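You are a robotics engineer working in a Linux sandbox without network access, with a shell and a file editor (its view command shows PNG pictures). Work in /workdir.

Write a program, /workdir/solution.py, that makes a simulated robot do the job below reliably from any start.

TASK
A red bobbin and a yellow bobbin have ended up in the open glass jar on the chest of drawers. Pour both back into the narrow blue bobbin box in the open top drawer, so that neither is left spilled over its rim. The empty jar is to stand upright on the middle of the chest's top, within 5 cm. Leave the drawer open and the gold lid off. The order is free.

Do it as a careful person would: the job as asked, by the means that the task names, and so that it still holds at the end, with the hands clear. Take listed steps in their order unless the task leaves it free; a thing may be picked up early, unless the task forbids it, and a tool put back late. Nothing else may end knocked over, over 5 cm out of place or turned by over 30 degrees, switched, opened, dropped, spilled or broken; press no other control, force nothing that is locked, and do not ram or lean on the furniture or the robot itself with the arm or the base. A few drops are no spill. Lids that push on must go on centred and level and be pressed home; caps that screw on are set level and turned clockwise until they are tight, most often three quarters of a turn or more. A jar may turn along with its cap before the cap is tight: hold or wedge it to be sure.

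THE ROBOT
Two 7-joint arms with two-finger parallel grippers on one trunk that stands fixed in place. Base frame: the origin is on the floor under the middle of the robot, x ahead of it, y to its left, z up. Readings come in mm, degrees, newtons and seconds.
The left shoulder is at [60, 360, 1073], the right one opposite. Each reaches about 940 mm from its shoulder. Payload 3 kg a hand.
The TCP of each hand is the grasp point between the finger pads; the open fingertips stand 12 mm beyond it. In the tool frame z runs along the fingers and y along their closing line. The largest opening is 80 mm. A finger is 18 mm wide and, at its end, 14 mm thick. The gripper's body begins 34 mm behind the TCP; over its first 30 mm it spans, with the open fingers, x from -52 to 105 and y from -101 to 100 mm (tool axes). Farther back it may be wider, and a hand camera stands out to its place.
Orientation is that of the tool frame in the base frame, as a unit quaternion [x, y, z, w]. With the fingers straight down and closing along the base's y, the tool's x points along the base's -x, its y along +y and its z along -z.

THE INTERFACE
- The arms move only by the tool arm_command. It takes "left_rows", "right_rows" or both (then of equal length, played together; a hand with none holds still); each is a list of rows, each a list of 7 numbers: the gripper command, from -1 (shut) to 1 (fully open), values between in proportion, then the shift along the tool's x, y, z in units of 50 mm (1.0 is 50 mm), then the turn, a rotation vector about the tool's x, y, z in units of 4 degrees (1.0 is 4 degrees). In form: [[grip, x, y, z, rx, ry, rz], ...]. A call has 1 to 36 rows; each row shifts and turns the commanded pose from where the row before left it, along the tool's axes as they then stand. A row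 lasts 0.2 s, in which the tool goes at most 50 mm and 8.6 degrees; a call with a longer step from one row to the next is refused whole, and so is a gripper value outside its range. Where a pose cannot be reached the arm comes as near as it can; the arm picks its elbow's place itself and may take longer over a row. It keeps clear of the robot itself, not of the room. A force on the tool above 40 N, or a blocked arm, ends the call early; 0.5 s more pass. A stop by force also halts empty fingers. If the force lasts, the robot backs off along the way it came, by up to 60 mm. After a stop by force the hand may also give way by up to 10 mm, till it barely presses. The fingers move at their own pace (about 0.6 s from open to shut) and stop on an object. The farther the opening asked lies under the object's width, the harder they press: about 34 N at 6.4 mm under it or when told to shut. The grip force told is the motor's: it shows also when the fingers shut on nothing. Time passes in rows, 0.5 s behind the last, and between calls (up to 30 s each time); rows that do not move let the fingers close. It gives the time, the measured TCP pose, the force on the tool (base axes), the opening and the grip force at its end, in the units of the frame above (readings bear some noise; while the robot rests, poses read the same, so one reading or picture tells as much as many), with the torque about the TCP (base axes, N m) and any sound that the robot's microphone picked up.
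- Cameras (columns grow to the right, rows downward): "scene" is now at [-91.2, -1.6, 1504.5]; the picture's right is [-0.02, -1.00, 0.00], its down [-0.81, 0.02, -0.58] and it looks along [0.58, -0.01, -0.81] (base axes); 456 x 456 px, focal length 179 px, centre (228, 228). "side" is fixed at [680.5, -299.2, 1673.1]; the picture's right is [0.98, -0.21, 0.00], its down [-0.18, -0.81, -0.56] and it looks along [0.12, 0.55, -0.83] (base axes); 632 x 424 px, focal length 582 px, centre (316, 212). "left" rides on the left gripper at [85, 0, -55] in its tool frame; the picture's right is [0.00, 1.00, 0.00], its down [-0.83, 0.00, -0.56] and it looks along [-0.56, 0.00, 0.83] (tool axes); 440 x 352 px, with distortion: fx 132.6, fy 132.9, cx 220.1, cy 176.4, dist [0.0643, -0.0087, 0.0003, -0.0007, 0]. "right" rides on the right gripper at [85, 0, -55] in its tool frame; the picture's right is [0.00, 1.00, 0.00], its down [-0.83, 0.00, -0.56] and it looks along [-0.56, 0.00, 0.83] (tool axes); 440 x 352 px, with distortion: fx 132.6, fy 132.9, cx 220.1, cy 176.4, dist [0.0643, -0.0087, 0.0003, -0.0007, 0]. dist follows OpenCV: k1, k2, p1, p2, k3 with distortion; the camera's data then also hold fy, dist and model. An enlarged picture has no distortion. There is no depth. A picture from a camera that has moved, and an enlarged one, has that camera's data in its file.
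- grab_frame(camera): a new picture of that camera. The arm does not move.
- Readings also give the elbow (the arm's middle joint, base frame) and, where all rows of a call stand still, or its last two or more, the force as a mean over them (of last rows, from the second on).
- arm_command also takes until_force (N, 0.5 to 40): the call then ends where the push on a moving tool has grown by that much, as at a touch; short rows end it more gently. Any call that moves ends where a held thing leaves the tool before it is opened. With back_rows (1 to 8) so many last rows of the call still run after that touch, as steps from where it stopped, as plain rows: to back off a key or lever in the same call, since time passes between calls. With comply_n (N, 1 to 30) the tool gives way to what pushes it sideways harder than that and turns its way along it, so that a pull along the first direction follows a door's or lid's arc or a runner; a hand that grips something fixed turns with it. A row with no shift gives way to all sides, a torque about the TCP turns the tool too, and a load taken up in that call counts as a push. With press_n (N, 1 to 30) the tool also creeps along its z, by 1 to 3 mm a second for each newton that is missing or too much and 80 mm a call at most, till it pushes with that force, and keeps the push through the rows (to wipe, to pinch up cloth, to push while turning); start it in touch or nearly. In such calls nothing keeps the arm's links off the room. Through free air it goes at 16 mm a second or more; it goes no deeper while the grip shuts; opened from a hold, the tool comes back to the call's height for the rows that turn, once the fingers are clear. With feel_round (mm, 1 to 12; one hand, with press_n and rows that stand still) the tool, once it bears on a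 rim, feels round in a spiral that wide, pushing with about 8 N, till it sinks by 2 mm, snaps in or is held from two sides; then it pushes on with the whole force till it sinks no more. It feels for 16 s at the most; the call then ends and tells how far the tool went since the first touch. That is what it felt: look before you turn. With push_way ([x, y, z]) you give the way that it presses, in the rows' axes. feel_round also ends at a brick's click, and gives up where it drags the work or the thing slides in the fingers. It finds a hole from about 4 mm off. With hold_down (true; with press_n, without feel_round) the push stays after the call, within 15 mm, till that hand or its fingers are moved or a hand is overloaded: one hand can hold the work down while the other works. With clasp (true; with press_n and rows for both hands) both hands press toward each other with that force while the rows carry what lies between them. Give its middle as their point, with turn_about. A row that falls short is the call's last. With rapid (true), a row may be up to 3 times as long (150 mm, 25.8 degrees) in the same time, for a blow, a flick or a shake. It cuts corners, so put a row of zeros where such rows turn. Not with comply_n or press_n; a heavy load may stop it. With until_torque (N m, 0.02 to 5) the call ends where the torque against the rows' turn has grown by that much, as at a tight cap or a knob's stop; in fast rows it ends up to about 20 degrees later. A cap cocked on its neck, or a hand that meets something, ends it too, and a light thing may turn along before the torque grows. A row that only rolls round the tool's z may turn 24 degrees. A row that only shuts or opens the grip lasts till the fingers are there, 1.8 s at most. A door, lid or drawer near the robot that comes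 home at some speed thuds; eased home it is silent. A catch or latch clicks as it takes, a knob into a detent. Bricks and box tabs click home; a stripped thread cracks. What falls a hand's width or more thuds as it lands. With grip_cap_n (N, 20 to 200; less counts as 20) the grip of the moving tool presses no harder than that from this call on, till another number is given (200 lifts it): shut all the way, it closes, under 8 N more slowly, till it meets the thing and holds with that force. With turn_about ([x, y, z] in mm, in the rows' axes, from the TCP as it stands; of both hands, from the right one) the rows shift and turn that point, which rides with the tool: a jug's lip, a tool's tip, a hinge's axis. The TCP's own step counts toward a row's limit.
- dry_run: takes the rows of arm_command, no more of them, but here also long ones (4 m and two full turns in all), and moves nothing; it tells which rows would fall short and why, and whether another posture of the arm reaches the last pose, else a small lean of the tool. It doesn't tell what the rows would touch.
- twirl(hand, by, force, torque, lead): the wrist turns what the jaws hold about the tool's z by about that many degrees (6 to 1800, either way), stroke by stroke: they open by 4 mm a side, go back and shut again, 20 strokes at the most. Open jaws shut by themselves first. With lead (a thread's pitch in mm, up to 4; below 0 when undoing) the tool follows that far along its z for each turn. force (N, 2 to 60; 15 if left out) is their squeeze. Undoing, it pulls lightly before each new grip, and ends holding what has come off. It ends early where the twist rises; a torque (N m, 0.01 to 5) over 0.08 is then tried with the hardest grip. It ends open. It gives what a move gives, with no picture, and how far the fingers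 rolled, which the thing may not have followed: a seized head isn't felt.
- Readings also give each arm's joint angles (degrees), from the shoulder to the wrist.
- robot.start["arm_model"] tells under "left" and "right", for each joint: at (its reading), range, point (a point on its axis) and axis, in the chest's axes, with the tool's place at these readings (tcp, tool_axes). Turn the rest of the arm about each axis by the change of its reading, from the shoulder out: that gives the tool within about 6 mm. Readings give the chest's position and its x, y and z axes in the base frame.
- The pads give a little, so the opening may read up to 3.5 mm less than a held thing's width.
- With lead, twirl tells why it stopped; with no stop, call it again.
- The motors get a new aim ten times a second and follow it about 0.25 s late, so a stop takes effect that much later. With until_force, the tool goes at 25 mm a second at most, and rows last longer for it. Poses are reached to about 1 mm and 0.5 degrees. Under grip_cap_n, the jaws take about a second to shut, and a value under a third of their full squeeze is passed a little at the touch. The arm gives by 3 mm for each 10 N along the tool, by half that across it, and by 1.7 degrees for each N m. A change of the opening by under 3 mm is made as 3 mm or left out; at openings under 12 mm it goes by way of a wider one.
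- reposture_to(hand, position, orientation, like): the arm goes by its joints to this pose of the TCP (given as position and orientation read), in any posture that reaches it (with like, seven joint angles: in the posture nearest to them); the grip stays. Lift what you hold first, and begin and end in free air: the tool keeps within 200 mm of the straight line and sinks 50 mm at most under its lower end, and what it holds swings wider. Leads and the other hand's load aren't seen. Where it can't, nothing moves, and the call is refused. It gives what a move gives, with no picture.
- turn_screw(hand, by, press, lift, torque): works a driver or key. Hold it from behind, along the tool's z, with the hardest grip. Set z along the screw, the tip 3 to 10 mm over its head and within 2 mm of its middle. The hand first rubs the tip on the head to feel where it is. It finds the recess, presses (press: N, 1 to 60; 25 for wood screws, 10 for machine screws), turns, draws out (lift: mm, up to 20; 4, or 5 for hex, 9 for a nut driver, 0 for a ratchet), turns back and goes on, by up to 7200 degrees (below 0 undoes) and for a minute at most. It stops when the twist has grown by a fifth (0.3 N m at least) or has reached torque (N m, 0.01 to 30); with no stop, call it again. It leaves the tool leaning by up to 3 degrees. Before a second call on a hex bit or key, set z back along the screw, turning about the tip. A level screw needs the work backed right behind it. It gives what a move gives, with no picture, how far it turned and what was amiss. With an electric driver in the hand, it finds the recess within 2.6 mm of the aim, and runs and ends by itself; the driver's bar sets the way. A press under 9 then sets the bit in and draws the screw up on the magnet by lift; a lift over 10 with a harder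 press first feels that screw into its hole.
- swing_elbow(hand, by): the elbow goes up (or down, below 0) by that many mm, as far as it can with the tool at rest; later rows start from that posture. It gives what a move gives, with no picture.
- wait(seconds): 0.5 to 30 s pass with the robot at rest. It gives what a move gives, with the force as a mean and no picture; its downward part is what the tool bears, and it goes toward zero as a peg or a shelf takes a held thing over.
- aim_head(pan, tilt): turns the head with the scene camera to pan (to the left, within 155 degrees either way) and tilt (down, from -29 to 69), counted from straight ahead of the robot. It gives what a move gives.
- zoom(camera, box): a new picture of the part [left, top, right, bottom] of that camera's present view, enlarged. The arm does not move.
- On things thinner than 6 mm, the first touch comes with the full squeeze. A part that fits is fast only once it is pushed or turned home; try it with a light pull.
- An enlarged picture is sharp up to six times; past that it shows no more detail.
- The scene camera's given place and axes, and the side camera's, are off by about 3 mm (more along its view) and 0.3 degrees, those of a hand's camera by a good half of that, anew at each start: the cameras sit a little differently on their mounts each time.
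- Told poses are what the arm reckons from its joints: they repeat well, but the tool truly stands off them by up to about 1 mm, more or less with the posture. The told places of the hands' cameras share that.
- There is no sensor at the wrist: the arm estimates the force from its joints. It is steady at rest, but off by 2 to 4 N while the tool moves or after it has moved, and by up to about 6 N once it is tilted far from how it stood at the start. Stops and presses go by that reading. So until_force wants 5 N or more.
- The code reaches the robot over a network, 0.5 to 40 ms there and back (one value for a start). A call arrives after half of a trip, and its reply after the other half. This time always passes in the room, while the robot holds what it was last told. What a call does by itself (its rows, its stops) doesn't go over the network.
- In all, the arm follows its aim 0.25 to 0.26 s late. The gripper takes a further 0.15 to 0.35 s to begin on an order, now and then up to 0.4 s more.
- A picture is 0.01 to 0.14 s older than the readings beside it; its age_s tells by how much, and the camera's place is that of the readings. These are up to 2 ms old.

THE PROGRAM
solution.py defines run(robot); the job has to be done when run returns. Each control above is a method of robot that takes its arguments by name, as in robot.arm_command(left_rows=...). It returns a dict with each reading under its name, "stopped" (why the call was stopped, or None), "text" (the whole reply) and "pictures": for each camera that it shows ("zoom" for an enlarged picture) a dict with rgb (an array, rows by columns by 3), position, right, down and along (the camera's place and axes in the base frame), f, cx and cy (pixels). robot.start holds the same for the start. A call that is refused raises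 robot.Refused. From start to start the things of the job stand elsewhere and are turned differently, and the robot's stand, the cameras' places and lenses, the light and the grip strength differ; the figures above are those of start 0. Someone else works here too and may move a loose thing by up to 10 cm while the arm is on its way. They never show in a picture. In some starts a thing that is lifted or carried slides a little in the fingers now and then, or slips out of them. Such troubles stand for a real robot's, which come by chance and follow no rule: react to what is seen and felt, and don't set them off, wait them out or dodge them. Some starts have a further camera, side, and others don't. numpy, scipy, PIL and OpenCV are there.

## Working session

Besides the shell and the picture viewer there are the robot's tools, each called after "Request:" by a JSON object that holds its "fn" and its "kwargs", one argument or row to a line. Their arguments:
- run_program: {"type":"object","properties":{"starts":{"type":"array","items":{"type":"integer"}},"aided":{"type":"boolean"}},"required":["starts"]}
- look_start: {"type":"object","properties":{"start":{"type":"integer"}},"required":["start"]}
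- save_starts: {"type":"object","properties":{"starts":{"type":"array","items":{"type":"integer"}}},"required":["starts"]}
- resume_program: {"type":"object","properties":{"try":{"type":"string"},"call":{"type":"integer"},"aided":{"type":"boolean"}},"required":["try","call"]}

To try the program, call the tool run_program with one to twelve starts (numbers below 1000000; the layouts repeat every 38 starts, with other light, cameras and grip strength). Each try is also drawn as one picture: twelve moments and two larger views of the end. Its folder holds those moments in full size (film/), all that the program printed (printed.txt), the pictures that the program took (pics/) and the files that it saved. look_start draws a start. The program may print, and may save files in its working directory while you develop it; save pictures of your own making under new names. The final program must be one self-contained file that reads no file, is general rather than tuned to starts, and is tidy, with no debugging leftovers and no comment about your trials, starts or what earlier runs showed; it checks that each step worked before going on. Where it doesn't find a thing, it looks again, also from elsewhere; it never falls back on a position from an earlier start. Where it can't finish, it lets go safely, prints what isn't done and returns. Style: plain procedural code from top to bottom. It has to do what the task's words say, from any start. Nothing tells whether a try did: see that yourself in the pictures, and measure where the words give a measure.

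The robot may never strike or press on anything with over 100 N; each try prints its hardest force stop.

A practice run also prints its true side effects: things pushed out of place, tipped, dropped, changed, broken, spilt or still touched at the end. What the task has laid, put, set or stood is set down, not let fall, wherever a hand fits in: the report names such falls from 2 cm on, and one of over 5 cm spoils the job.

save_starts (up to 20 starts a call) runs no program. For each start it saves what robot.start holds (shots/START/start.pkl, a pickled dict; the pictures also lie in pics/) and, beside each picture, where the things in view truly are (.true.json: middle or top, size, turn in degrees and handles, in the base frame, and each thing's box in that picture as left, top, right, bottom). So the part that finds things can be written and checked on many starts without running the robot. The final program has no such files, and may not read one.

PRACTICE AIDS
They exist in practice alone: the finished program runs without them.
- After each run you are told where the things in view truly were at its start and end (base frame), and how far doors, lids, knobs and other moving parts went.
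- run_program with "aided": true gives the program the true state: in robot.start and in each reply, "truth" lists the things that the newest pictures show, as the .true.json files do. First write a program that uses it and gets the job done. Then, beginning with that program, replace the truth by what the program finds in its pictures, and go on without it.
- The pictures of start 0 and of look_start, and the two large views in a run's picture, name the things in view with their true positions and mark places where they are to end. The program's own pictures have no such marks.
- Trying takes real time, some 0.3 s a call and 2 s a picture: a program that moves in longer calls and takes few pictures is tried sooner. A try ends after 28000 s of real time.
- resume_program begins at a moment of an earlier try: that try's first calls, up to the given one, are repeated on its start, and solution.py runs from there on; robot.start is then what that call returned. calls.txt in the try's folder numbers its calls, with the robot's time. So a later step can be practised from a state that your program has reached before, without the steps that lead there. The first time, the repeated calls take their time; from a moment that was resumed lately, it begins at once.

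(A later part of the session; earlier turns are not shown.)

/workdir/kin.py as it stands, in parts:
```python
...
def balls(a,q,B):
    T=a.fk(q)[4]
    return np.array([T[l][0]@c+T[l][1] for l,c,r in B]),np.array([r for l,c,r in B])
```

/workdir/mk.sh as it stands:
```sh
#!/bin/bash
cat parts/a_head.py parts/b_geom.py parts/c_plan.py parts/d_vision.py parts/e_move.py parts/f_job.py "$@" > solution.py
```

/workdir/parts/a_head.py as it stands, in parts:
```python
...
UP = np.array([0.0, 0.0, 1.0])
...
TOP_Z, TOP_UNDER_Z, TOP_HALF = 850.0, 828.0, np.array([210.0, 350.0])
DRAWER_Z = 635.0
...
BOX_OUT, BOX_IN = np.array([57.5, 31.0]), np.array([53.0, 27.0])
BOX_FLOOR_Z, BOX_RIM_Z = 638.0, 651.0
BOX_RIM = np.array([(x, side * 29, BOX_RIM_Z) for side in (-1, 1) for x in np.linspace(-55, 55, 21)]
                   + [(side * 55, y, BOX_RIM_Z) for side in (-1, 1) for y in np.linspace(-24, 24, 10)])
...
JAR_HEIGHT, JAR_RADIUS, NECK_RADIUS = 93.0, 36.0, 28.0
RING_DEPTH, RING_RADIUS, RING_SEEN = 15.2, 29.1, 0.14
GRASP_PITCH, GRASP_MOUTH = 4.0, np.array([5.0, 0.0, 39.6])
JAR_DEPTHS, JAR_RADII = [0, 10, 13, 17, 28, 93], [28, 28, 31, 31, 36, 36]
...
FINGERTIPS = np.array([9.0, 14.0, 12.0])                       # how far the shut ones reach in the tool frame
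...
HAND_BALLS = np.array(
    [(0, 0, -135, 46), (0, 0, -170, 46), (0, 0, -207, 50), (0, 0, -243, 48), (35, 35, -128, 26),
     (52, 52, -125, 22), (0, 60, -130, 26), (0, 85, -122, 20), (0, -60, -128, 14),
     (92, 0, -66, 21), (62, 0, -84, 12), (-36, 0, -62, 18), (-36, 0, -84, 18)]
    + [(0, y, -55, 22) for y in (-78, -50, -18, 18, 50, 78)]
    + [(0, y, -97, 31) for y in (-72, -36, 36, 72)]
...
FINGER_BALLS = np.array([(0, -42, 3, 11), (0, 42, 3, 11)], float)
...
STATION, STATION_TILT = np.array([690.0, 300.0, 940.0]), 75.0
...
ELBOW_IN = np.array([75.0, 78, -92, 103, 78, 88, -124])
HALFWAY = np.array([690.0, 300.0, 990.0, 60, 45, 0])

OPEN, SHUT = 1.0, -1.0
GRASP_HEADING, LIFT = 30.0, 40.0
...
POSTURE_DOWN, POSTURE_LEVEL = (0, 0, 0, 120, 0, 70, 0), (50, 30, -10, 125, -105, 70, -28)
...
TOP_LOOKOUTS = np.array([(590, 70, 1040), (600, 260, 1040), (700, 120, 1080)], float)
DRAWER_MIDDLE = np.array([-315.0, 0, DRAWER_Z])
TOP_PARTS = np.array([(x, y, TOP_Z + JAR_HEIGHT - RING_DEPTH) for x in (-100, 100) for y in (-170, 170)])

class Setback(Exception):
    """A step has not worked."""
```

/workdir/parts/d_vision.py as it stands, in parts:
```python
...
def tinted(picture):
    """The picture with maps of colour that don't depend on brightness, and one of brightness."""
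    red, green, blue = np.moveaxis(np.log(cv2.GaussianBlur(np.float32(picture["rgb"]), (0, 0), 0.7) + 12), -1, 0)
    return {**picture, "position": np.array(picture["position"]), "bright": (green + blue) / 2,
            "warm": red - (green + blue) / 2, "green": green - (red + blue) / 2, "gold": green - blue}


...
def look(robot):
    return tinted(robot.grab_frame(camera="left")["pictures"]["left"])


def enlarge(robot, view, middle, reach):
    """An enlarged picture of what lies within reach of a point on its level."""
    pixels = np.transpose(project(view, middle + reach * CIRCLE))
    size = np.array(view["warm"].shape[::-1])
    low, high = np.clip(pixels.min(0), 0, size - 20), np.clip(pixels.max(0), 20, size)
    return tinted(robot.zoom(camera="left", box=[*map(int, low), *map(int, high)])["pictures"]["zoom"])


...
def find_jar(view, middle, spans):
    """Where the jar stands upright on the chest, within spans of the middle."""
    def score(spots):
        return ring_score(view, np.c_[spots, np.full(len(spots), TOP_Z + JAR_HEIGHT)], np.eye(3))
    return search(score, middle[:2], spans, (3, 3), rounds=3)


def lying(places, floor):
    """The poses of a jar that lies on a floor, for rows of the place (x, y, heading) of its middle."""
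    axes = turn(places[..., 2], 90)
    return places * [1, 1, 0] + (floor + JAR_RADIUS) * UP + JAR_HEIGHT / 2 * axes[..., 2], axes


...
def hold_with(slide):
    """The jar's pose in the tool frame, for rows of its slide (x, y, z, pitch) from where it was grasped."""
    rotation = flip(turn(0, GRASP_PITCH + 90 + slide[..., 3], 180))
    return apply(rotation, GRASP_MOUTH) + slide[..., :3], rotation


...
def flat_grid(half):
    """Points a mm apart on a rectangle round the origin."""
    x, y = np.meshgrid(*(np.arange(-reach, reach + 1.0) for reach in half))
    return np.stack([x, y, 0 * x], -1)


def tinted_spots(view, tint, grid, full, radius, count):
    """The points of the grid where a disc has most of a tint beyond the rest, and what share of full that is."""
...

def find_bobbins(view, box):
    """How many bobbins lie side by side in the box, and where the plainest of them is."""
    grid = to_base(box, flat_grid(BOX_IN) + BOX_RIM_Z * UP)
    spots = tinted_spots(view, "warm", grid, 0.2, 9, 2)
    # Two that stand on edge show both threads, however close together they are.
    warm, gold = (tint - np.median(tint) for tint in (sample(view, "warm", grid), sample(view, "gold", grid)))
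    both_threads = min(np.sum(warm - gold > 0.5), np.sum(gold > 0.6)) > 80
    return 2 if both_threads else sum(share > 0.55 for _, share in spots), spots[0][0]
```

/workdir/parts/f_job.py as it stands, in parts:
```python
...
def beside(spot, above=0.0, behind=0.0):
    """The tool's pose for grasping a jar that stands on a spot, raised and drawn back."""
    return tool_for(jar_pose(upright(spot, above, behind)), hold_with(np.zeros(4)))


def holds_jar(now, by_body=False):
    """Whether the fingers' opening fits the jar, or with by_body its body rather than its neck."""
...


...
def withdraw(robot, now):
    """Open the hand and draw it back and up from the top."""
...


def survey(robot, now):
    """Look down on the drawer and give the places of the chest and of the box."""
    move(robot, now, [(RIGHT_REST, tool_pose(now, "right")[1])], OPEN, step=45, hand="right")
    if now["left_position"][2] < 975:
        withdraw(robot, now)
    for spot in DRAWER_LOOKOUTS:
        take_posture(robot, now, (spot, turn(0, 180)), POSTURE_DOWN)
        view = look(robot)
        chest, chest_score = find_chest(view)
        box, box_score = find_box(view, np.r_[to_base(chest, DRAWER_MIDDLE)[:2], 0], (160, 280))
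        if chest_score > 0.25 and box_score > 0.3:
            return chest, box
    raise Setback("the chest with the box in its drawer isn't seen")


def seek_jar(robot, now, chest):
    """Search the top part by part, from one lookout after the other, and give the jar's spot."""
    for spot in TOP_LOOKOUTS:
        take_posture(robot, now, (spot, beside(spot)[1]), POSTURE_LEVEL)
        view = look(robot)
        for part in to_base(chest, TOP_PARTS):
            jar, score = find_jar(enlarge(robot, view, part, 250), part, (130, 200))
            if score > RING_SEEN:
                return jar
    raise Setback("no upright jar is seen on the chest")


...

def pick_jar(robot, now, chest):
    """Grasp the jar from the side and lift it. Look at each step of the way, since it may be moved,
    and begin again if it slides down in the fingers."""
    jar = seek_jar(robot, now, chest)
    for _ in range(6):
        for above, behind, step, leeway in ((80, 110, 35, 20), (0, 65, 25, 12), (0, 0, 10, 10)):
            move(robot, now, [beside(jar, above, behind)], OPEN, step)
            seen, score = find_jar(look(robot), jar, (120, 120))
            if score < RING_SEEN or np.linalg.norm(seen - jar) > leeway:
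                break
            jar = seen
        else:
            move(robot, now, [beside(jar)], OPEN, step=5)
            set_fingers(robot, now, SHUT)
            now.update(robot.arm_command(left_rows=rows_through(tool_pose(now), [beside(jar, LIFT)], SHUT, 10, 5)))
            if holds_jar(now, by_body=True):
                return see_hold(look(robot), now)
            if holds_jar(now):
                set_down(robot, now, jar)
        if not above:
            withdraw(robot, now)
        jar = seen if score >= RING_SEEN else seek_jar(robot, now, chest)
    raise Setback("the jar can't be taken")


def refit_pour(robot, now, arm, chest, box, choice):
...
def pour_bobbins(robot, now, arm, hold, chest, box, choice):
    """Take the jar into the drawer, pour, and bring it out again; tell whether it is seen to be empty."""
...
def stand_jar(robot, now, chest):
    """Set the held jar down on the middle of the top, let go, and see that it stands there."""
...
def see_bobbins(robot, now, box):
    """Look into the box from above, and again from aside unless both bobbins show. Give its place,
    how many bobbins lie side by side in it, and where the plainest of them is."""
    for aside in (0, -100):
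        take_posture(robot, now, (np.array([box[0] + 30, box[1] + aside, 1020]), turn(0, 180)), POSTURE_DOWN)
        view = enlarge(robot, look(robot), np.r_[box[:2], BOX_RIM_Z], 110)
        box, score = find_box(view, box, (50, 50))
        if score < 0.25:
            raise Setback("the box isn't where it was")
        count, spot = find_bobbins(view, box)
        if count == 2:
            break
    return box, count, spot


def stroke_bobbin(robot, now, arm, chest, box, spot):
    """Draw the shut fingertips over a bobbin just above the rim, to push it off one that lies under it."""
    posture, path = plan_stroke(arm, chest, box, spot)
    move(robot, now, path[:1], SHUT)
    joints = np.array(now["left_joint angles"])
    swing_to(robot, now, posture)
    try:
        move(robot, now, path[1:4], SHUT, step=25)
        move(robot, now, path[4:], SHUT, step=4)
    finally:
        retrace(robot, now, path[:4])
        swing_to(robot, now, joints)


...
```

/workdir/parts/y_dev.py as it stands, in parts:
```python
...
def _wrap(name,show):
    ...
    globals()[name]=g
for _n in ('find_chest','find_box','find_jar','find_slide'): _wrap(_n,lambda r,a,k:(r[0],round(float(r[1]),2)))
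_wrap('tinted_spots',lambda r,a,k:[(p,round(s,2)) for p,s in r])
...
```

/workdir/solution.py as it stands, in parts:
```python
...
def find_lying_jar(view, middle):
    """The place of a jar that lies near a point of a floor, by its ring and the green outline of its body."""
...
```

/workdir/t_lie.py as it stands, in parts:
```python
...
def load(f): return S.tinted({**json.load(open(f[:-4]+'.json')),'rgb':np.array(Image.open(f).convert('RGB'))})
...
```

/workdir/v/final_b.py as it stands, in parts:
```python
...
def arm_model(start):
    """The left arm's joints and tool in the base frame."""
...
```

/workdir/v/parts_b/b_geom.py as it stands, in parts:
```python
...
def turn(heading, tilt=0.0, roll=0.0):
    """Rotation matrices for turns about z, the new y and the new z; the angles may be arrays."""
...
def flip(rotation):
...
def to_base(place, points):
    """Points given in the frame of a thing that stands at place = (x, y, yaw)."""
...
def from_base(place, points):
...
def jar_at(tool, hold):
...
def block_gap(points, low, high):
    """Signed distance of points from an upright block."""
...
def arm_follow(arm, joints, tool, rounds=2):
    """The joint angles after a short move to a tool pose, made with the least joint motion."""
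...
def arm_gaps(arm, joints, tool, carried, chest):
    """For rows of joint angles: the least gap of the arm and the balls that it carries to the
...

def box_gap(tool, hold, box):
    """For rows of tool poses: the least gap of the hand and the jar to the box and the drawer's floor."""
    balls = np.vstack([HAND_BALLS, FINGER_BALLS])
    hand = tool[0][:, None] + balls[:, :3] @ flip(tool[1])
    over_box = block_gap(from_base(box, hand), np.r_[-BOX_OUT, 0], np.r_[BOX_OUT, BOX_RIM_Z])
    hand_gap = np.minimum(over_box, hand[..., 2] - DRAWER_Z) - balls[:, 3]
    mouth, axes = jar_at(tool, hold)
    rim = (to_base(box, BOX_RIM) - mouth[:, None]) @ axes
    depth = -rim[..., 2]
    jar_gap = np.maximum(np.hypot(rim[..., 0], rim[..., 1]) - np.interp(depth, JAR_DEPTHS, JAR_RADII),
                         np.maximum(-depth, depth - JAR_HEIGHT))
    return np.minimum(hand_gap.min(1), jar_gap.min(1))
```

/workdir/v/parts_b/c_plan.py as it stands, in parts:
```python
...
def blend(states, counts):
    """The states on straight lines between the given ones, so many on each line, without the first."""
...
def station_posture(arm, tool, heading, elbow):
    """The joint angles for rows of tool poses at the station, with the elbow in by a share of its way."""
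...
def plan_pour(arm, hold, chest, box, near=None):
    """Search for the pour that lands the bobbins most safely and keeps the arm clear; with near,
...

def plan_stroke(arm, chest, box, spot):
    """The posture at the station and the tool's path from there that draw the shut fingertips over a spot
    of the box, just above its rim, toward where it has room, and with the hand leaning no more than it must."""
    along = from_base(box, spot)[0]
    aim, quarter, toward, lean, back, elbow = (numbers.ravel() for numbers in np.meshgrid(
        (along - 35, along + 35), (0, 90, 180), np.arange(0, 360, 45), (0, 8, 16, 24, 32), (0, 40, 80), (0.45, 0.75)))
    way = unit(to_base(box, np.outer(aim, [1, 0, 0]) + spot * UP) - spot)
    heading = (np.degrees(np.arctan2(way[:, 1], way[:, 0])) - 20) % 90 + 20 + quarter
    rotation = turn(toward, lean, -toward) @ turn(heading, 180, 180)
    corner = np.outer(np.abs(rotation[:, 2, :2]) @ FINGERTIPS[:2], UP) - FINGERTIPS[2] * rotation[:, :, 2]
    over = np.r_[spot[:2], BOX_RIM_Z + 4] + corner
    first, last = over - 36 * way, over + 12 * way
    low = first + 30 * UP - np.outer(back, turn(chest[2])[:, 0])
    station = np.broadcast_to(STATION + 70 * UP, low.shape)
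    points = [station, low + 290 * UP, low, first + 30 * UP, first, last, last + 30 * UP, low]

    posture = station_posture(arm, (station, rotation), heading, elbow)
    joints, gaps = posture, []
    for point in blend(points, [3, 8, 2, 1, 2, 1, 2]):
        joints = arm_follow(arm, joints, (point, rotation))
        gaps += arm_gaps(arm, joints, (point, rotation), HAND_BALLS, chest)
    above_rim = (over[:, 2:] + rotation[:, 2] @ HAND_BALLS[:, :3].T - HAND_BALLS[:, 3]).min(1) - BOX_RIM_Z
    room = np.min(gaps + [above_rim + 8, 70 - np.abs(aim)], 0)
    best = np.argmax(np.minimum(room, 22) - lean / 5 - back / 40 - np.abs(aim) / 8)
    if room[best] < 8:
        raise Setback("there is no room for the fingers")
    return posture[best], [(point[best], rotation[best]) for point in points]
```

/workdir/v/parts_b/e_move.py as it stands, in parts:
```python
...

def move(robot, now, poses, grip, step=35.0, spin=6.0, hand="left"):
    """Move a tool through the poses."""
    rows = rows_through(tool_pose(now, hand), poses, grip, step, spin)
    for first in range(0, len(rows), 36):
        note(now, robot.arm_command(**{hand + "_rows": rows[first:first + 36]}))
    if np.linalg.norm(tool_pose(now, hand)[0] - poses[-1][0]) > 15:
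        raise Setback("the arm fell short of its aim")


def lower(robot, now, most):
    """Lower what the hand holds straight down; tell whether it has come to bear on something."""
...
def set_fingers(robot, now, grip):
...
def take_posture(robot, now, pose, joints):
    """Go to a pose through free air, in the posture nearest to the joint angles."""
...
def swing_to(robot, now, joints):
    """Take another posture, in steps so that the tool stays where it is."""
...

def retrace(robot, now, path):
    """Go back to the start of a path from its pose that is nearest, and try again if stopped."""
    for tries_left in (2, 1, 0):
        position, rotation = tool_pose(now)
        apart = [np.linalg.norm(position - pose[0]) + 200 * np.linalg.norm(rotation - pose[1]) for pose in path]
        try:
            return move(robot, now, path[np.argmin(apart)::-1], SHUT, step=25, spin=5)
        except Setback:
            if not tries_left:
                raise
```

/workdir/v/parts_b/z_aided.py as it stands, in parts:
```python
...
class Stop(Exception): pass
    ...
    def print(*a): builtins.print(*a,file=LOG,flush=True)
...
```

View /workdir/v/a.png

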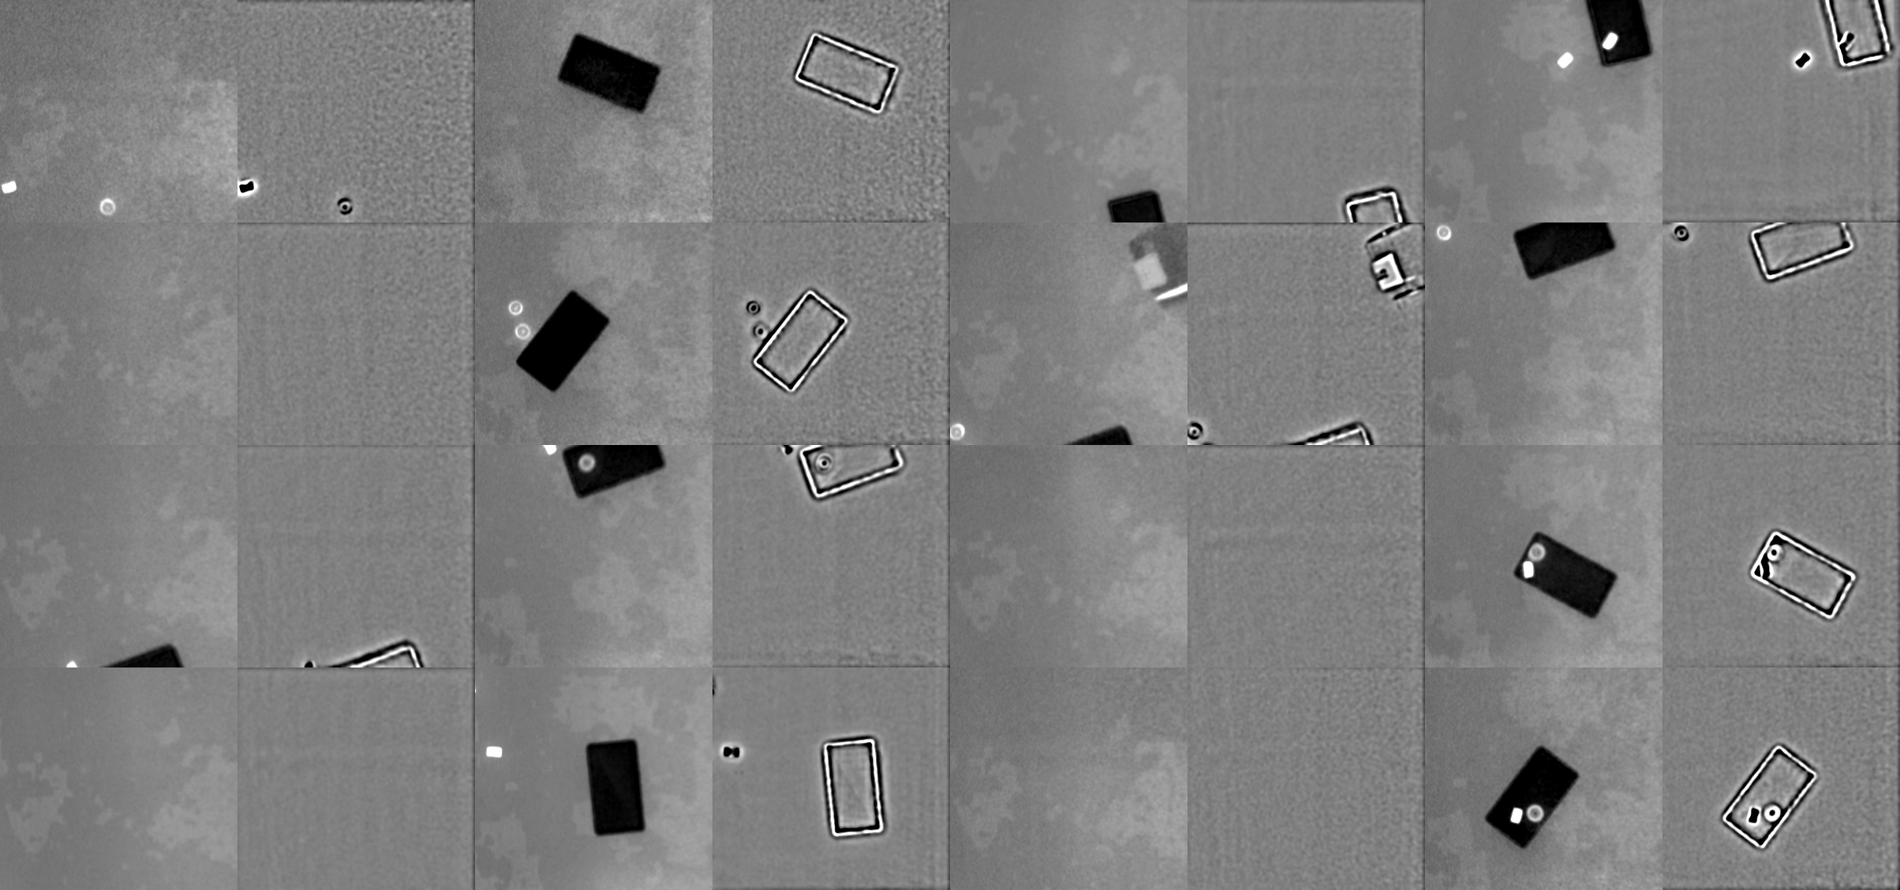

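```bash
cd /workdir && python3 - <<'EOF'
import re
def sub(f,a,b):
    s=open(f).read(); assert s.count(a)==1,(f,a,s.count(a)); open(f,'w').write(s.replace(a,b))
def cut(f,start,end,new):
    s=open(f).read(); i=s.index(start); j=s.index(end,i) if end else len(s); open(f,'w').write(s[:i]+new+s[j:])

# vision
sub('parts/d_vision.py','''    """The picture with maps of colour that don't depend on brightness, and one of brightness."""''','''    """The picture with maps of colour that don't depend on brightness."""''')
sub('parts/d_vision.py','''    return {**picture, "position": np.array(picture["position"]), "bright": (green + blue) / 2,
''','''    return {**picture, "position": np.array(picture["position"]),
''')

# geometry
cut('parts/b_geom.py','def box_gap(',None,'''def hand_gap(tool, balls, box):
    """For rows of tool poses: the least gap of the hand's balls to the box and the drawer's floor."""
    hand = tool[0][:, None] + balls[:, :3] @ flip(tool[1])
    over_box = block_gap(from_base(box, hand), np.r_[-BOX_OUT, 0], np.r_[BOX_OUT, BOX_RIM_Z])
    return (np.minimum(over_box, hand[..., 2] - DRAWER_Z) - balls[:, 3]).min(1)


def box_gap(tool, hold, box):
    """For rows of tool poses: the least gap of the hand and the jar to the box and the drawer's floor."""
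    mouth, axes = jar_at(tool, hold)
    rim = (to_base(box, BOX_RIM) - mouth[:, None]) @ axes
    depth = -rim[..., 2]
    jar_gap = np.maximum(np.hypot(rim[..., 0], rim[..., 1]) - np.interp(depth, JAR_DEPTHS, JAR_RADII),
                         np.maximum(-depth, depth - JAR_HEIGHT))
    return np.minimum(hand_gap(tool, np.vstack([HAND_BALLS, FINGER_BALLS]), box), jar_gap.min(1))


''')

cut('parts/c_plan.py','def plan_stroke(',None,'''def hand_turn(angles):
    """The tool's rotation for rows of (heading, lean, roll). With no lean or roll the fingers point down,
    and the camera is on the side of the heading."""
    return turn(angles[..., 0], 90, angles[..., 2]) @ turn(0, 90 + angles[..., 1], 180)


def plan_fetch(arm, chest, box, spot, floor, opening, angles):
    """Plan how to grasp a thing at a spot over a floor, with one of the headings, leans and rolls in angles.
    Give the tool's turn at the station, the posture to take there, and the tool's path from there."""
    choices = np.stack(np.meshgrid(*angles, (-50, 0, 50, 100), (0.1, 0.45, 0.75)), -1).reshape(-1, 5)
    heading, lean, roll, back, elbow = choices.T
    rotation = hand_turn(choices)
    forward, lowest = rotation[:, :, 2], np.abs(rotation[:, 2]) @ (FINGERTIPS + [0, opening / 2, 0])
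    grasp = spot + forward * np.maximum(floor + 2 + lowest - spot[2], 0)[:, None] / forward[:, 2:]
    near = grasp - 50 * forward
    low = near - np.outer(back, turn(chest[2])[:, 0])
    station = np.broadcast_to(STATION + 70 * UP, low.shape)
    points = [station, low * [1, 1, 0] + station * UP, low, near, grasp]

    hand = np.vstack([HAND_BALLS, [(0, side * (opening / 2 + 7), z, 11) for side in (-1, 1) for z in (0, -20)]])
    carried = np.vstack([hand, [(x * opening / 4, 0, 0, opening / 2 - 12) for x in (-1, 1)]])
    posture = station_posture(arm, (station, rotation), heading, elbow)
    joints, gaps = posture, []
    for point in [station] + blend(points, [3, 8, 2, 2]):
        joints = arm_follow(arm, joints, (point, rotation))
        gaps.append((*arm_gaps(arm, joints, (point, rotation), carried, chest), hand_gap((point, rotation), hand, box)))
    furniture, joint, below = np.moveaxis(gaps, 0, -1)
    fits = (furniture.min(1) > 5) & (joint.min(1) > 3) & (below.min(1) > -2)
    if not fits.any():
        raise Setback("there is no room for the hand")
    lacks = np.maximum(np.hstack([22 - furniture, (16 - joint) / 2, 6 - below]), 0)
    effort = np.abs(lean) / 5 + np.abs(roll) / 5 + np.abs(back) / 50
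    best = np.argmin(np.where(fits, (lacks ** 2).sum(1) / 10 + effort, np.inf))
    swing = [(station[0], hand_turn(step)) for step in blend([HALFWAY_TURN, choices[best, :3]], [8])]
    return swing, posture[best], [(point[best], rotation[best]) for point in points]


''')
sub('parts/a_head.py','''HALFWAY = np.array([690.0, 300.0, 990.0, 60, 45, 0])
''','''HALFWAY, HALFWAY_TURN = np.array([690.0, 300.0, 990.0, 60, 45, 0]), np.array([60.0, -40, 0])
''')
EOF
./mk.sh; grep -n "^# ---" parts/*.py
cat > t_fe.py <<'EOF'
import glob,pickle,numpy as np,time
import solution as S
np.set_printoptions(precision=0,suppress=True,linewidth=200)
for d in sorted(glob.glob('runs/030_*')+['runs/026_start21','runs/027_start32','runs/028_start83']):
    chest,box,_,_,out,arm=pickle.load(open(d+'/spill.pkl','rb'))
    t=[t for _,tr in out for t in tr if t['name']=='button jar'][0]
    c=np.array(t['centre']); floor=635 if c[2]<700 else 850
    o=f"{d[5:]} {S.from_base(chest,c)} "
    for h in (t['yaw']+90,t['yaw']-90):
        hs=(h+np.array([-8,0,8])+30)%360-30
        spot=c+7*S.turn(h)[:,0]
        t0=time.time()
        try:
            sw,po,path=S.plan_fetch(arm,chest,box,spot,floor,80,(hs,(4,12,20,28),(-20,-10,0,10,20)))
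            o+=f' | h {hs[1]:.0f} ok z {path[-1][1][:,2]*100} back {(path[-2][0]-path[-3][0])[0]:.0f} j {po} {time.time()-t0:.1f}s'
        except S.Setback: o+=f' | h {hs[1]:.0f} NO'
    print(o)
for d in sorted(glob.glob('runs/025_*/spill.pkl')+['runs/028_start83/spill.pkl']):
    chest,box,_,_,out,arm=pickle.load(open(d,'rb'))
    for (z,_),y in zip(out,(-140,140)):
        v=S.tinted(z)
        grid=S.to_base(chest,S.flat_grid((150,150))+(-315,y*125/140,645))
        grid[np.all(np.abs(S.from_base(box,grid)[...,:2])<S.BOX_OUT,-1)]=np.nan
        o=d[5:-10]+' '
        for spot,share in S.tinted_spots(v,'warm',grid,0.15,9,3):
            e=min((spot-t['centre'] for t in out[0][1] if 'thread' in t['name']),key=np.linalg.norm)
            o+=f' {share:.2f}'+(f' HIT{e[:2]}' if np.linalg.norm(e)<20 else '')
            if np.linalg.norm(e)<20:
                t0=time.time()
                try:
                    sw,po,path=S.plan_fetch(arm,chest,box,spot,635,40,(np.arange(15,300,15),np.arange(-40,33,8),[0]))
                    o+=f' {S.from_base(chest,spot)[:2]} ok {path[-1][1][:,2]*100} {time.time()-t0:.1f}s;'
                except S.Setback: o+=f' {S.from_base(chest,spot)[:2]} NO;'
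        print(o)
EOF
python3 t_fe.py
```

```text
parts/b_geom.py:1:# ---------------------------------------------------------------- geometry
parts/b_geom.py:46:# ---------------------------------------------------------------- the arm's model
parts/c_plan.py:1:# ---------------------------------------------------------------- planning the pour
parts/d_vision.py:1:# ---------------------------------------------------------------- seeing
parts/e_move.py:1:# ---------------------------------------------------------------- moving
parts/f_job.py:1:# ---------------------------------------------------------------- the steps of the job
026_start21 [-403.  -43.  670.]  | h 10 ok z [-20.  -6. -98.] back 0 j [  38.   31.  -42.   91.   24.   78. -171.] 0.6s | h 190 NO
027_start32 [-293.  -38.  670.]  | h 163 ok z [   6.   -3. -100.] back 0 j [ 65.  38. -71. 105.  42.  64. -46.] 0.5s | h -17 ok z [  8.  34. -94.] back 50 j [  59.   28.  -55.  106.    3.   55. -198.] 0.5s
028_start83 [-199. -222.  671.]  | h 247 NO | h 67 NO
030_start11 [-205.  -17.  885.]  | h 316 ok z [  -4.    5. -100.] back 0 j [ 67.  60. -86.  97.  57.  84. 101.] 0.5s | h 136 ok z [   5.   -5. -100.] back 0 j [ 46.  22. -45. 106.  22.  57. -53.] 0.5s
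030_start12 [-127.  -36.  885.]  | h 83 ok z [   0.   -7. -100.] back 0 j [ 44.  24. -44. 104.  23.  61. -99.] 0.5s | h 263 ok z [  -0.    7. -100.] back 0 j [ 65.  41. -71. 101.  38.  68.  74.] 0.5s
030_start13 [-235.  126.  670.]  | h 71 NO | h 251 NO
030_start15 [-120.   20.  885.]  | h 69 ok z [  -3.   -6. -100.] back 0 j [  65.   57.  -85.   98.   60.   85. -148.] 0.5s | h 249 ok z [   2.    7. -100.] back 0 j [ 49.  25. -48. 104.  16.  59.  72.] 0.5s
030_start16 [-312. -254.  671.]  | h 9 NO | h 189 NO
030_start17 [-338. -151.  670.]  | h 242 ok z [   3.    6. -100.] back 0 j [ 70.  60. -87. 101.  59.  79.  34.] 0.5s | h 62 ok z [  -4.   -6. -100.] back 0 j [  43.   25.  -44.  101.   23.   65. -135.] 0.4s
030_start18 [-155.    7.  885.]  | h 77 ok z [  -2.   -7. -100.] back 0 j [  66.   57.  -85.   98.   61.   84. -140.] 0.4s | h 257 ok z [   1.    7. -100.] back 0 j [ 69.  61. -87. 100.  58.  80.  58.] 0.4s
030_start2 [-92.  26. 885.]  | h 120 ok z [   3.   -6. -100.] back 0 j [ 45.  23. -45. 105.  23.  59. -78.] 0.5s | h 300 ok z [  -3.    6. -100.] back 0 j [ 68.  60. -86.  98.  57.  83.  93.] 0.4s
030_start4 [-435.   58.  671.]  | h 77 NO | h 257 NO
030_start6 [-160.   16.  885.]  | h 142 ok z [   5.   -5. -100.] back 0 j [ 46.  22. -45. 106.  22.  57. -55.] 0.4s | h 322 ok z [  -5.    5. -100.] back 100 j [ 67.  60. -86.  97.  57.  84. 107.] 0.4s
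030_start8 [-111.   14.  885.]  | h 97 ok z [  -0.   -7. -100.] back 0 j [  44.   24.  -44.  103.   23.   61. -101.] 0.4s | h 277 ok z [  -2.    7. -100.] back 0 j [ 68.  61. -86.  98.  57.  82.  78.] 0.4s
030_start9 [-212.  -50.  670.]  | h 304 NO | h 124 ok z [ 54. -15. -83.] back 50 j [  82.   50.  -85.  122.   90.   47. -103.] 0.4s
025_start0  0.16 0.15 0.15
025_start0  0.70 HIT[-8.  1.] [-172.  127.] NO; 0.47 HIT[-3. -3.] [-350.  269.] ok [  0.  53. -85.] 1.3s; 0.19
025_start1  0.78 HIT[ 0. -1.] [-454.  -45.] ok [-51. -14. -85.] 1.3s; 0.56 HIT[-0. -4.] [-330.  -21.] ok [   0.    0. -100.] 1.4s; 0.27
025_start1  0.57 HIT[-0.  0.] [-330.  -17.] ok [   0.    0. -100.] 1.3s; 0.21 0.19
025_start10  0.22 0.22 0.22
025_start10  0.25 0.24 0.24
025_start14  0.22 0.22 0.21
025_start14  0.17 0.16 0.16
025_start19  0.21 0.21 0.21
025_start19  0.20 0.19 0.19
025_start24  0.16 0.16 0.16
025_start24  0.82 HIT[-1. -2.] [-441.  106.] ok [-39. -11. -91.] 1.3s; 0.21 0.20
025_start26  0.15 0.14 0.14
025_start26  0.84 HIT[1. 2.] [-288.   76.] ok [ 28.  -0. -96.] 1.3s; 0.21 0.20
025_start5  0.13 0.13 0.13
025_start5  0.50 HIT[1. 1.] [-414.  108.] ok [-24. -14. -96.] 1.3s; 0.50 HIT[1. 0.] [-405.  137.] ok [-24. -14. -96.] 1.3s; 0.16
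025_start7  0.80 HIT[ 0. -1.] [-372.    4.] ok [-10. -10. -99.] 1.3s; 0.19 0.18
025_start7  0.83 HIT[ 0. -4.] [-372.    1.] ok [-10. -10. -99.] 1.3s; 0.23 0.22
028_start83  0.60 HIT[2. 0.] [-456.  -17.] ok [-39. -11. -91.] 1.3s; 0.54 0.49 HIT[ 1. -1.] [-440.   10.] ok [-39. -11. -91.] 1.4s;
028_start83  0.62 HIT[2. 4.] [-456.  -13.] ok [-39. -11. -91.] 1.3s; 0.55 HIT[0. 3.] [-441.   14.] ok [-39. -11. -91.] 1.3s; 0.24
```

```bash
cd /workdir && cat > t_fe2.py <<'EOF'
import glob,pickle,numpy as np,time
import solution as S
from multiprocessing import Pool
np.set_printoptions(precision=0,suppress=True,linewidth=200)
def one(d):
    chest,box,_,_,out,arm=pickle.load(open(d+'/spill.pkl','rb'))
    t=[t for _,tr in out for t in tr if t['name']=='button jar'][0]
    c=np.array(t['centre']); floor=635 if c[2]<700 else 850
    place,sc=max((S.find_lying_jar(S.tinted(z),np.r_[c[:2],floor]) for z,_ in out),key=lambda r:r[1])
    o=f"{d[5:]} {S.from_base(chest,c)} h {place[2]%360:.0f} {sc:.2f}"
    h=place[2]
    hs=(h+np.array([-8,0,8])+30)%360-30
    for leans,rolls in (((4,12,20,28),(-20,-10,0,10,20)),((4,13,22,31,40),np.arange(-36,37,9)),((-32,-23,-14,-5,4,13,22,31,40),np.arange(-36,37,9))):
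        spot=c+7*S.turn(h)[:,0]
        try:
            sw,po,path=S.plan_fetch(arm,chest,box,spot,floor,80,(hs,leans,rolls))
            o+=f' | ok z {path[-1][1][:,2]*100} back {(path[-2][0]-path[-3][0])[0]:.0f}'
        except S.Setback: o+=f' | NO'
    return o
with Pool(4) as p:
    for o in p.map(one,sorted(glob.glob('runs/030_*')+['runs/026_start21','runs/027_start32','runs/028_start83'])): print(o)
EOF
python3 t_fe2.py
```

```text
026_start21 [-403.  -43.  670.] h 192 0.59 | NO | NO | ok z [-54.  -6. -84.] back 0
027_start32 [-293.  -38.  670.] h 162 0.61 | ok z [   6.   -3. -100.] back 0 | ok z [   6.   -3. -100.] back 0 | ok z [   6.   -3. -100.] back 0
028_start83 [-199. -222.  671.] h 71 0.51 | NO | NO | NO
030_start11 [-205.  -17.  885.] h 138 0.57 | ok z [   5.   -5. -100.] back 0 | ok z [ 39.  45. -81.] back 0 | ok z [ 39.  45. -81.] back 0
030_start12 [-127.  -36.  885.] h 82 0.75 | ok z [   0.   -7. -100.] back 0 | ok z [   0.   -7. -100.] back 0 | ok z [   0.   -7. -100.] back 0
030_start13 [-235.  126.  670.] h 250 0.47 | NO | ok z [ 61.  -7. -79.] back 0 | ok z [ 61.  -7. -79.] back 0
030_start15 [-120.   20.  885.] h 251 0.46 | ok z [   1.    7. -100.] back 0 | ok z [   1.    7. -100.] back 0 | ok z [   1.    7. -100.] back 0
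030_start16 [-312. -254.  671.] h 189 0.65 | NO | NO | NO
030_start17 [-338. -151.  670.] h 241 0.56 | ok z [   3.    6. -100.] back 0 | ok z [   3.    6. -100.] back 0 | ok z [   3.    6. -100.] back 0
030_start18 [-155.    7.  885.] h 77 0.71 | ok z [  -3.   -7. -100.] back 0 | ok z [-62. -24. -75.] back 50 | ok z [-62. -24. -75.] back 50
030_start2 [-92.  26. 885.] h 120 0.84 | ok z [   3.   -6. -100.] back 0 | ok z [   3.   -6. -100.] back 0 | ok z [   3.   -6. -100.] back 0
030_start4 [-435.   58.  671.] h 76 0.42 | NO | ok z [-62.   0. -79.] back 0 | ok z [-62.   0. -79.] back 0
030_start6 [-160.   16.  885.] h 140 0.72 | ok z [   5.   -5. -100.] back 0 | ok z [   5.   -5. -100.] back 0 | ok z [   5.   -5. -100.] back 0
030_start8 [-111.   14.  885.] h 96 0.79 | ok z [  -0.   -7. -100.] back 0 | ok z [  -0.   -7. -100.] back 0 | ok z [-58.  10. -81.] back 100
030_start9 [-212.  -50.  670.] h 127 0.59 | ok z [ 54. -12. -83.] back 50 | ok z [ 54. -37. -76.] back 50 | ok z [ 54. -37. -76.] back 50
```

```bash
cd /workdir && python3 - <<'EOF'
def sub(f,a,b):
    s=open(f).read(); assert s.count(a)==1,(f,a,s.count(a)); open(f,'w').write(s.replace(a,b))
def cut(f,start,end,new):
    s=open(f).read(); i=s.index(start); j=s.index(end,i) if end else len(s); open(f,'w').write(s[:i]+new+s[j:])

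sub('parts/c_plan.py','''    effort = np.abs(lean) / 5 + np.abs(roll) / 5 + np.abs(back) / 50
    best = np.argmin(np.where(fits, (lacks ** 2).sum(1) / 10 + effort, np.inf))
    swing = [(station[0], hand_turn(step)) for step in blend([HALFWAY_TURN, choices[best, :3]], [8])]
''','''    effort = np.abs(lean) / 3 + np.abs(roll) / 2 + np.abs(back) / 50 + np.abs(heading - np.median(heading)) / 40
    best = np.argmin(np.where(fits, (lacks ** 2).sum(1) / 15 + effort, np.inf))
    swing = [(station[0], turned) for turned in hand_turn(np.linspace(HALFWAY_TURN, choices[best, :3], 9))]
''')

sub('parts/e_move.py','''def move(robot, now, poses, grip, step=35.0, spin=6.0, hand="left"):''','''def move(robot, now, poses, grip, step=35.0, spin=6.0, hand="left", **stops):''')
sub('parts/e_move.py','''rows[first:first + 36]}))''','''rows[first:first + 36]}, **stops))''')
sub('parts/e_move.py','''def retrace(robot, now, path):''','''def retrace(robot, now, path, grip=SHUT):''')
sub('parts/e_move.py','''path[np.argmin(apart)::-1], SHUT, step''','''path[np.argmin(apart)::-1], grip, step''')

sub('parts/d_vision.py','''def find_bobbins(view, box):''','''def find_stray(view, box, grid):
    """The point of a grid on the drawer's floor that looks most like a bobbin outside the box, and how much so."""
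    over_box = np.all(np.abs(from_base(box, grid)[..., :2]) < BOX_OUT, -1, keepdims=True)
    return tinted_spots(view, "warm", np.where(over_box, np.nan, grid), 0.15, 9, 1)[0]


def find_bobbins(view, box):''')

f='parts/f_job.py'
sub(f,'''def survey(robot, now):''','''def look_down(robot, now, point):
    """A picture from above a point of the top or of the drawer."""
    position = np.array([min(point[0] + 30, 700), point[1], max(point[2] + 300, 1020)])
    take_posture(robot, now, (position, turn(0, 180)), POSTURE_DOWN)
    return look(robot)


def survey(robot, now):''')
sub(f,'''and give the jar's spot."""''','''and give the upright jar's spot, or None."""''')
sub(f,'''    raise Setback("no upright jar is seen on the chest")
''','''    return None
''')
sub(f,'''def pick_jar(robot, now, chest):''','''def pick_jar(robot, now, chest, jar):''')
sub(f,'''    jar = seek_jar(robot, now, chest)
    for _ in range(6):
''','''    for _ in range(6):
''')
sub(f,'''else seek_jar(robot, now, chest)
''','''else seek_jar(robot, now, chest)
        if jar is None:
            break
''')
sub(f,'''        take_posture(robot, now, (np.array([box[0] + 30, box[1] + aside, 1020]), turn(0, 180)), POSTURE_DOWN)
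        view = enlarge(robot, look(robot), np.r_[box[:2], BOX_RIM_Z], 110)
''','''        middle = np.r_[box[:2], BOX_RIM_Z]
        view = enlarge(robot, look_down(robot, now, middle + [0, aside, 0]), middle, 110)
''')
cut(f,'def stroke_bobbin(',None,'''def fetch(robot, now, arm, chest, box, spot, floor, opening, angles):
    """Grasp a thing that lies at a spot over a floor, and bring it out to the station."""
    swing, posture, path = plan_fetch(arm, chest, box, spot, floor, opening, angles)
    grip = opening / 40 - 1
    move(robot, now, swing, grip)
    joints = np.array(now["left_joint angles"])
    try:
        swing_to(robot, now, posture)
        move(robot, now, path[:-1], grip, step=25)
        move(robot, now, path[-1:], grip, step=5, until_force=10)
        grip = SHUT
        set_fingers(robot, now, grip)
    finally:
        retrace(robot, now, path, grip)
        swing_to(robot, now, joints)
        move(robot, now, swing[::-1], grip)


def seek_lying_jar(robot, now, chest):
    """Search the top and the drawer from above, and give the place of a jar that lies there and its floor."""
    for middle, half in ((TOP_Z * UP, TOP_HALF - 5), (DRAWER_MIDDLE, DRAWER_HALF - 5)):
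        for aside in (140, -140):
            view = look_down(robot, now, to_base(chest, middle + [0, aside, 0]))
            spots = tinted_spots(view, "green", to_base(chest, middle + flat_grid(half)), 0.06, 30, 2)
            fits = [find_lying_jar(enlarge(robot, view, spot, 150), spot) for spot, _ in spots]
            place, score = max(fits, key=lambda fit: fit[1])
            if score > 0.36:
                return place, middle[2]
    raise Setback("the jar isn't seen")


def pick_lying_jar(robot, now, arm, chest, box):
    """Take up a jar that has fallen over, with the camera on the side of its mouth."""
    place, floor = seek_lying_jar(robot, now, chest)
    mouth, axes = lying(place, floor)
    angles = (place[2] + 30) % 360 - 30 + np.array([-8, 0, 8]), GRASP_PITCH + np.arange(0, 28, 9), np.arange(-36, 37, 9)
    fetch(robot, now, arm, chest, box, mouth - GRASP_MOUTH[2] * axes[:, 2], floor, 80, angles)
    if not holds_jar(now):
        raise Setback("the lying jar isn't in the fingers")


def seek_stray(robot, now, chest, box):
    """Search the drawer's floor half by half, and give the spot of a bobbin that lies there, or None."""
    for aside in (125, -125):
        middle = DRAWER_MIDDLE + [0, aside, 10]
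        part = to_base(chest, middle)
        view = enlarge(robot, look_down(robot, now, part), part, 210)
        spot, share = find_stray(view, box, to_base(chest, middle + flat_grid((150, 150))))
        if share > 0.35:
            view = enlarge(robot, look_down(robot, now, spot), spot, 80)
            spot, share = find_stray(view, box, spot + flat_grid((30, 30)))
            if share > 0.35:
                return spot
    return None


def return_bobbin(robot, now, arm, chest, box, inside, spot):
    """Put a bobbin back into the jar to be poured again: one that lies beside the box, or else the
    one seen in it, where it lies on the other and so stands out over the rim."""
    stray = seek_stray(robot, now, chest, box)
    if stray is None and not inside:
        raise Setback("no bobbin is seen")
    spot, floor = (spot, BOX_RIM_Z) if stray is None else (stray, DRAWER_Z)
    fetch(robot, now, arm, chest, box, spot, floor, 40, (np.arange(15, 300, 15), np.arange(-40, 33, 8), [0]))
    move(robot, now, [beside(chest, 80, 110)], SHUT)
    jar, score = find_jar(look(robot), chest, (120, 120))
    if score < RING_SEEN or now["left_opening"] < 6:
        raise Setback("the bobbin can't be put back into the jar")
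    rotation = hand_turn(np.array([GRASP_HEADING, -60, 0]))
    over = np.r_[jar, TOP_Z + JAR_HEIGHT + 16] - 8 * rotation[:, 2]
    move(robot, now, [(over + 20 * UP, rotation), (over, rotation)], SHUT, step=15)
    withdraw(robot, now)


def run(robot):
    now, arm = dict(robot.start), arm_model(robot.start)
    emptied, stood, inside = False, False, 0
    # After a setback, a jar still in the hand is stood first. The last two attempts only put things in order.
    for attempts_left in range(9, -1, -1):
        try:
            if not holds_jar(now):
                chest, box = survey(robot, now)
                if attempts_left > 1 and not (emptied and stood):
                    choice = None if emptied else plan_pour(arm, hold_with(np.zeros(4)), chest, box)
                    stood, jar = False, seek_jar(robot, now, chest)
                    if jar is None:
                        pick_lying_jar(robot, now, arm, chest, box)
                    else:
                        hold = pick_jar(robot, now, chest, jar)
                        emptied = emptied or pour_bobbins(robot, now, arm, hold, chest, box, choice)
            if holds_jar(now):
                stand_jar(robot, now, chest)
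                stood = True
            box, inside, spot = see_bobbins(robot, now, box)
            if stood and (inside == 2 or emptied and attempts_left < 3):
                break
            if stood and emptied:
                return_bobbin(robot, now, arm, chest, box, inside, spot)
                emptied = False
        except (Setback, robot.Refused) as setback:
            print("Setback:", setback)
            now.update(robot.wait(seconds=1))
            if now["left_position"][2] < TOP_Z:
                print("The hand can't be drawn out of the drawer.")
                break
    if holds_jar(now) and lower(robot, now, 140):
        robot.arm_command(left_rows=[[OPEN, 0, 0, 0, 0, 0, 0]] * 2)
    if inside < 2:
        print(f"Not done: {inside} of the two bobbins seen lying in the box.")
    if not stood:
        print("Not done: the jar doesn't stand on the middle of the top.")
''')
sub('parts/a_head.py','''DRAWER_MIDDLE = np.array([-315.0, 0, DRAWER_Z])
''','''DRAWER_MIDDLE, DRAWER_HALF = np.array([-315.0, 0, DRAWER_Z]), np.array([170.0, 292.0])
''')
sub('parts/y_dev.py',"'find_slide')","'find_slide','find_lying_jar')")
open('parts/y_dev.py','a').write('''_wrap('plan_fetch',lambda r,a,k:(a[3],r[1],r[2][-1][0],r[2][-1][1][:,2]*100,r[2][-1][1][:,0]*100))
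''')
EOF
./mk.sh parts/y_dev.py; python3 t_fe2.py | cut -c1-150; for s in 2 4 6 8 9 11 12 13 15 16 17 18; do echo "== $s"; grep -n -i "wait" runs/030_start$s/calls.txt | head -2; done; cat runs/030_start2/calls.txt | sed -n 15,40p
```

```text
026_start21 [-403.  -43.  670.] h 192 0.59 | NO | NO | ok z [-50. -18. -85.] back 0
027_start32 [-293.  -38.  670.] h 162 0.61 | ok z [   7.   -2. -100.] back 0 | ok z [   7.   -2. -100.] back 0 | ok z [   7.   -2. -100.] back 0
028_start83 [-199. -222.  671.] h 71 0.51 | NO | NO | NO
030_start11 [-205.  -17.  885.] h 138 0.57 | ok z [   5.   -5. -100.] back 0 | ok z [   5.   -5. -100.] back 0 | ok z [   5.   -5. -100.] back 0
030_start12 [-127.  -36.  885.] h 82 0.75 | ok z [  -1.   -7. -100.] back 0 | ok z [  -1.   -7. -100.] back 0 | ok z [  -1.   -7. -100.] back 0
030_start13 [-235.  126.  670.] h 250 0.47 | NO | ok z [ 61.  -7. -79.] back 0 | ok z [ 61.  -7. -79.] back 0
030_start15 [-120.   20.  885.] h 251 0.46 | ok z [   2.    7. -100.] back 0 | ok z [   2.    7. -100.] back 0 | ok z [   2.    7. -100.] back 0
030_start16 [-312. -254.  671.] h 189 0.65 | NO | NO | NO
030_start17 [-338. -151.  670.] h 241 0.56 | ok z [   3.    6. -100.] back 0 | ok z [   3.    6. -100.] back 0 | ok z [   3.    6. -100.] back 0
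030_start18 [-155.    7.  885.] h 77 0.71 | ok z [  -2.   -7. -100.] back 0 | ok z [  -2.   -7. -100.] back 0 | ok z [  -2.   -7. -100.] back 0
030_start2 [-92.  26. 885.] h 120 0.84 | ok z [   3.   -6. -100.] back 0 | ok z [   3.   -6. -100.] back 0 | ok z [   3.   -6. -100.] back 0
030_start4 [-435.   58.  671.] h 76 0.42 | NO | ok z [-62.   0. -79.] back 0 | ok z [-62.   0. -79.] back 0
030_start6 [-160.   16.  885.] h 140 0.72 | ok z [   5.   -4. -100.] back 0 | ok z [   5.   -4. -100.] back 0 | ok z [   5.   -4. -100.] back 0
030_start8 [-111.   14.  885.] h 96 0.79 | ok z [   1.   -7. -100.] back 0 | ok z [   1.   -7. -100.] back 0 | ok z [   1.   -7. -100.] back 0
030_start9 [-212.  -50.  670.] h 127 0.59 | ok z [ 54. -12. -83.] back 50 | ok z [ 54. -37. -76.] back 50 | ok z [ 54. -37. -76.] back 50
== 2
18:18 50.6 s wait
== 4
18:18 49.1 s wait
== 6
18:18 49.6 s wait
== 8
18:18 48.9 s wait
== 9
18:18 50.7 s wait
== 11
18:18 50.6 s wait
== 12
18:18 50.2 s wait
== 13
18:18 48.8 s wait
== 15
18:18 46.9 s wait
== 16
18:18 51.0 s wait
== 17
18:18 51.8 s wait
== 18
18:18 47.4 s wait
15 40.2 s arm_command
16 40.2 s grab_frame
17 46.1 s arm_command
18 50.6 s wait
19 51.7 s arm_command
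20 52.4 s arm_command
21 54.8 s reposture_to
22 54.8 s grab_frame
23 56.5 s reposture_to
24 56.5 s grab_frame
25 56.6 s zoom
26 58.8 s reposture_to
27 58.8 s grab_frame
28 58.8 s zoom
29 62.1 s reposture_to
30 62.1 s grab_frame
31 62.1 s zoom
32 64.2 s reposture_to
33 64.2 s grab_frame
34 64.3 s zoom
```

Request:
{"fn": "resume_program", "kwargs": {
  "try": "030_start2",
  "call": 18
}}

```text
start 2: the program ran to its end; ended at 239 s after 103 calls; force stops 0; side effects: none; picture: runs/031_start2/film.png
truly, at the start (base frame, mm): button jar middle [700.0, 112.0, 896.0], turned -90.0 degrees; bobbin box top [503.0, 370.0, 638.0], turned 23.0 degrees; cloth chest top top [798.0, 270.0, 850.0], turned -90.0 degrees; thread bobbin middle [700.0, 125.0, 860.0], turned -90.0 degrees; bobbin box middle [503.0, 370.0, 643.0], turned 23.0 degrees; thread bobbin middle [700.0, 99.0, 860.0], turned -90.0 degrees; jar lid middle [800.0, -8.0, 857.0], turned -90.0 degrees
truly, at the end (base frame, mm): button jar middle [796.0, 269.0, 896.0], turned -75.0 degrees; bobbin box top [503.0, 370.0, 638.0], turned 23.0 degrees; cloth chest top top [798.0, 270.0, 850.0], turned -90.0 degrees; thread bobbin middle [486.0, 365.0, 645.0], turned 83.0 degrees; bobbin box middle [503.0, 370.0, 643.0], turned 23.0 degrees; thread bobbin middle [502.0, 375.0, 650.0], turned 88.0 degrees; top cloth chest drawer middle [422.0, 270.0, 684.0], slid to 310.0 (shut 0.0, open 313.0)
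truly, parts that move: top cloth chest drawer slides from 0 (shut) to 313 (open) mm: 310 at the start, 310 to 310 on the way, 310 at the end; middle cloth chest drawer slides from 0 (shut) to 313 (open) mm: 0 at the start, 0 to 0 on the way, 0 at the end
```

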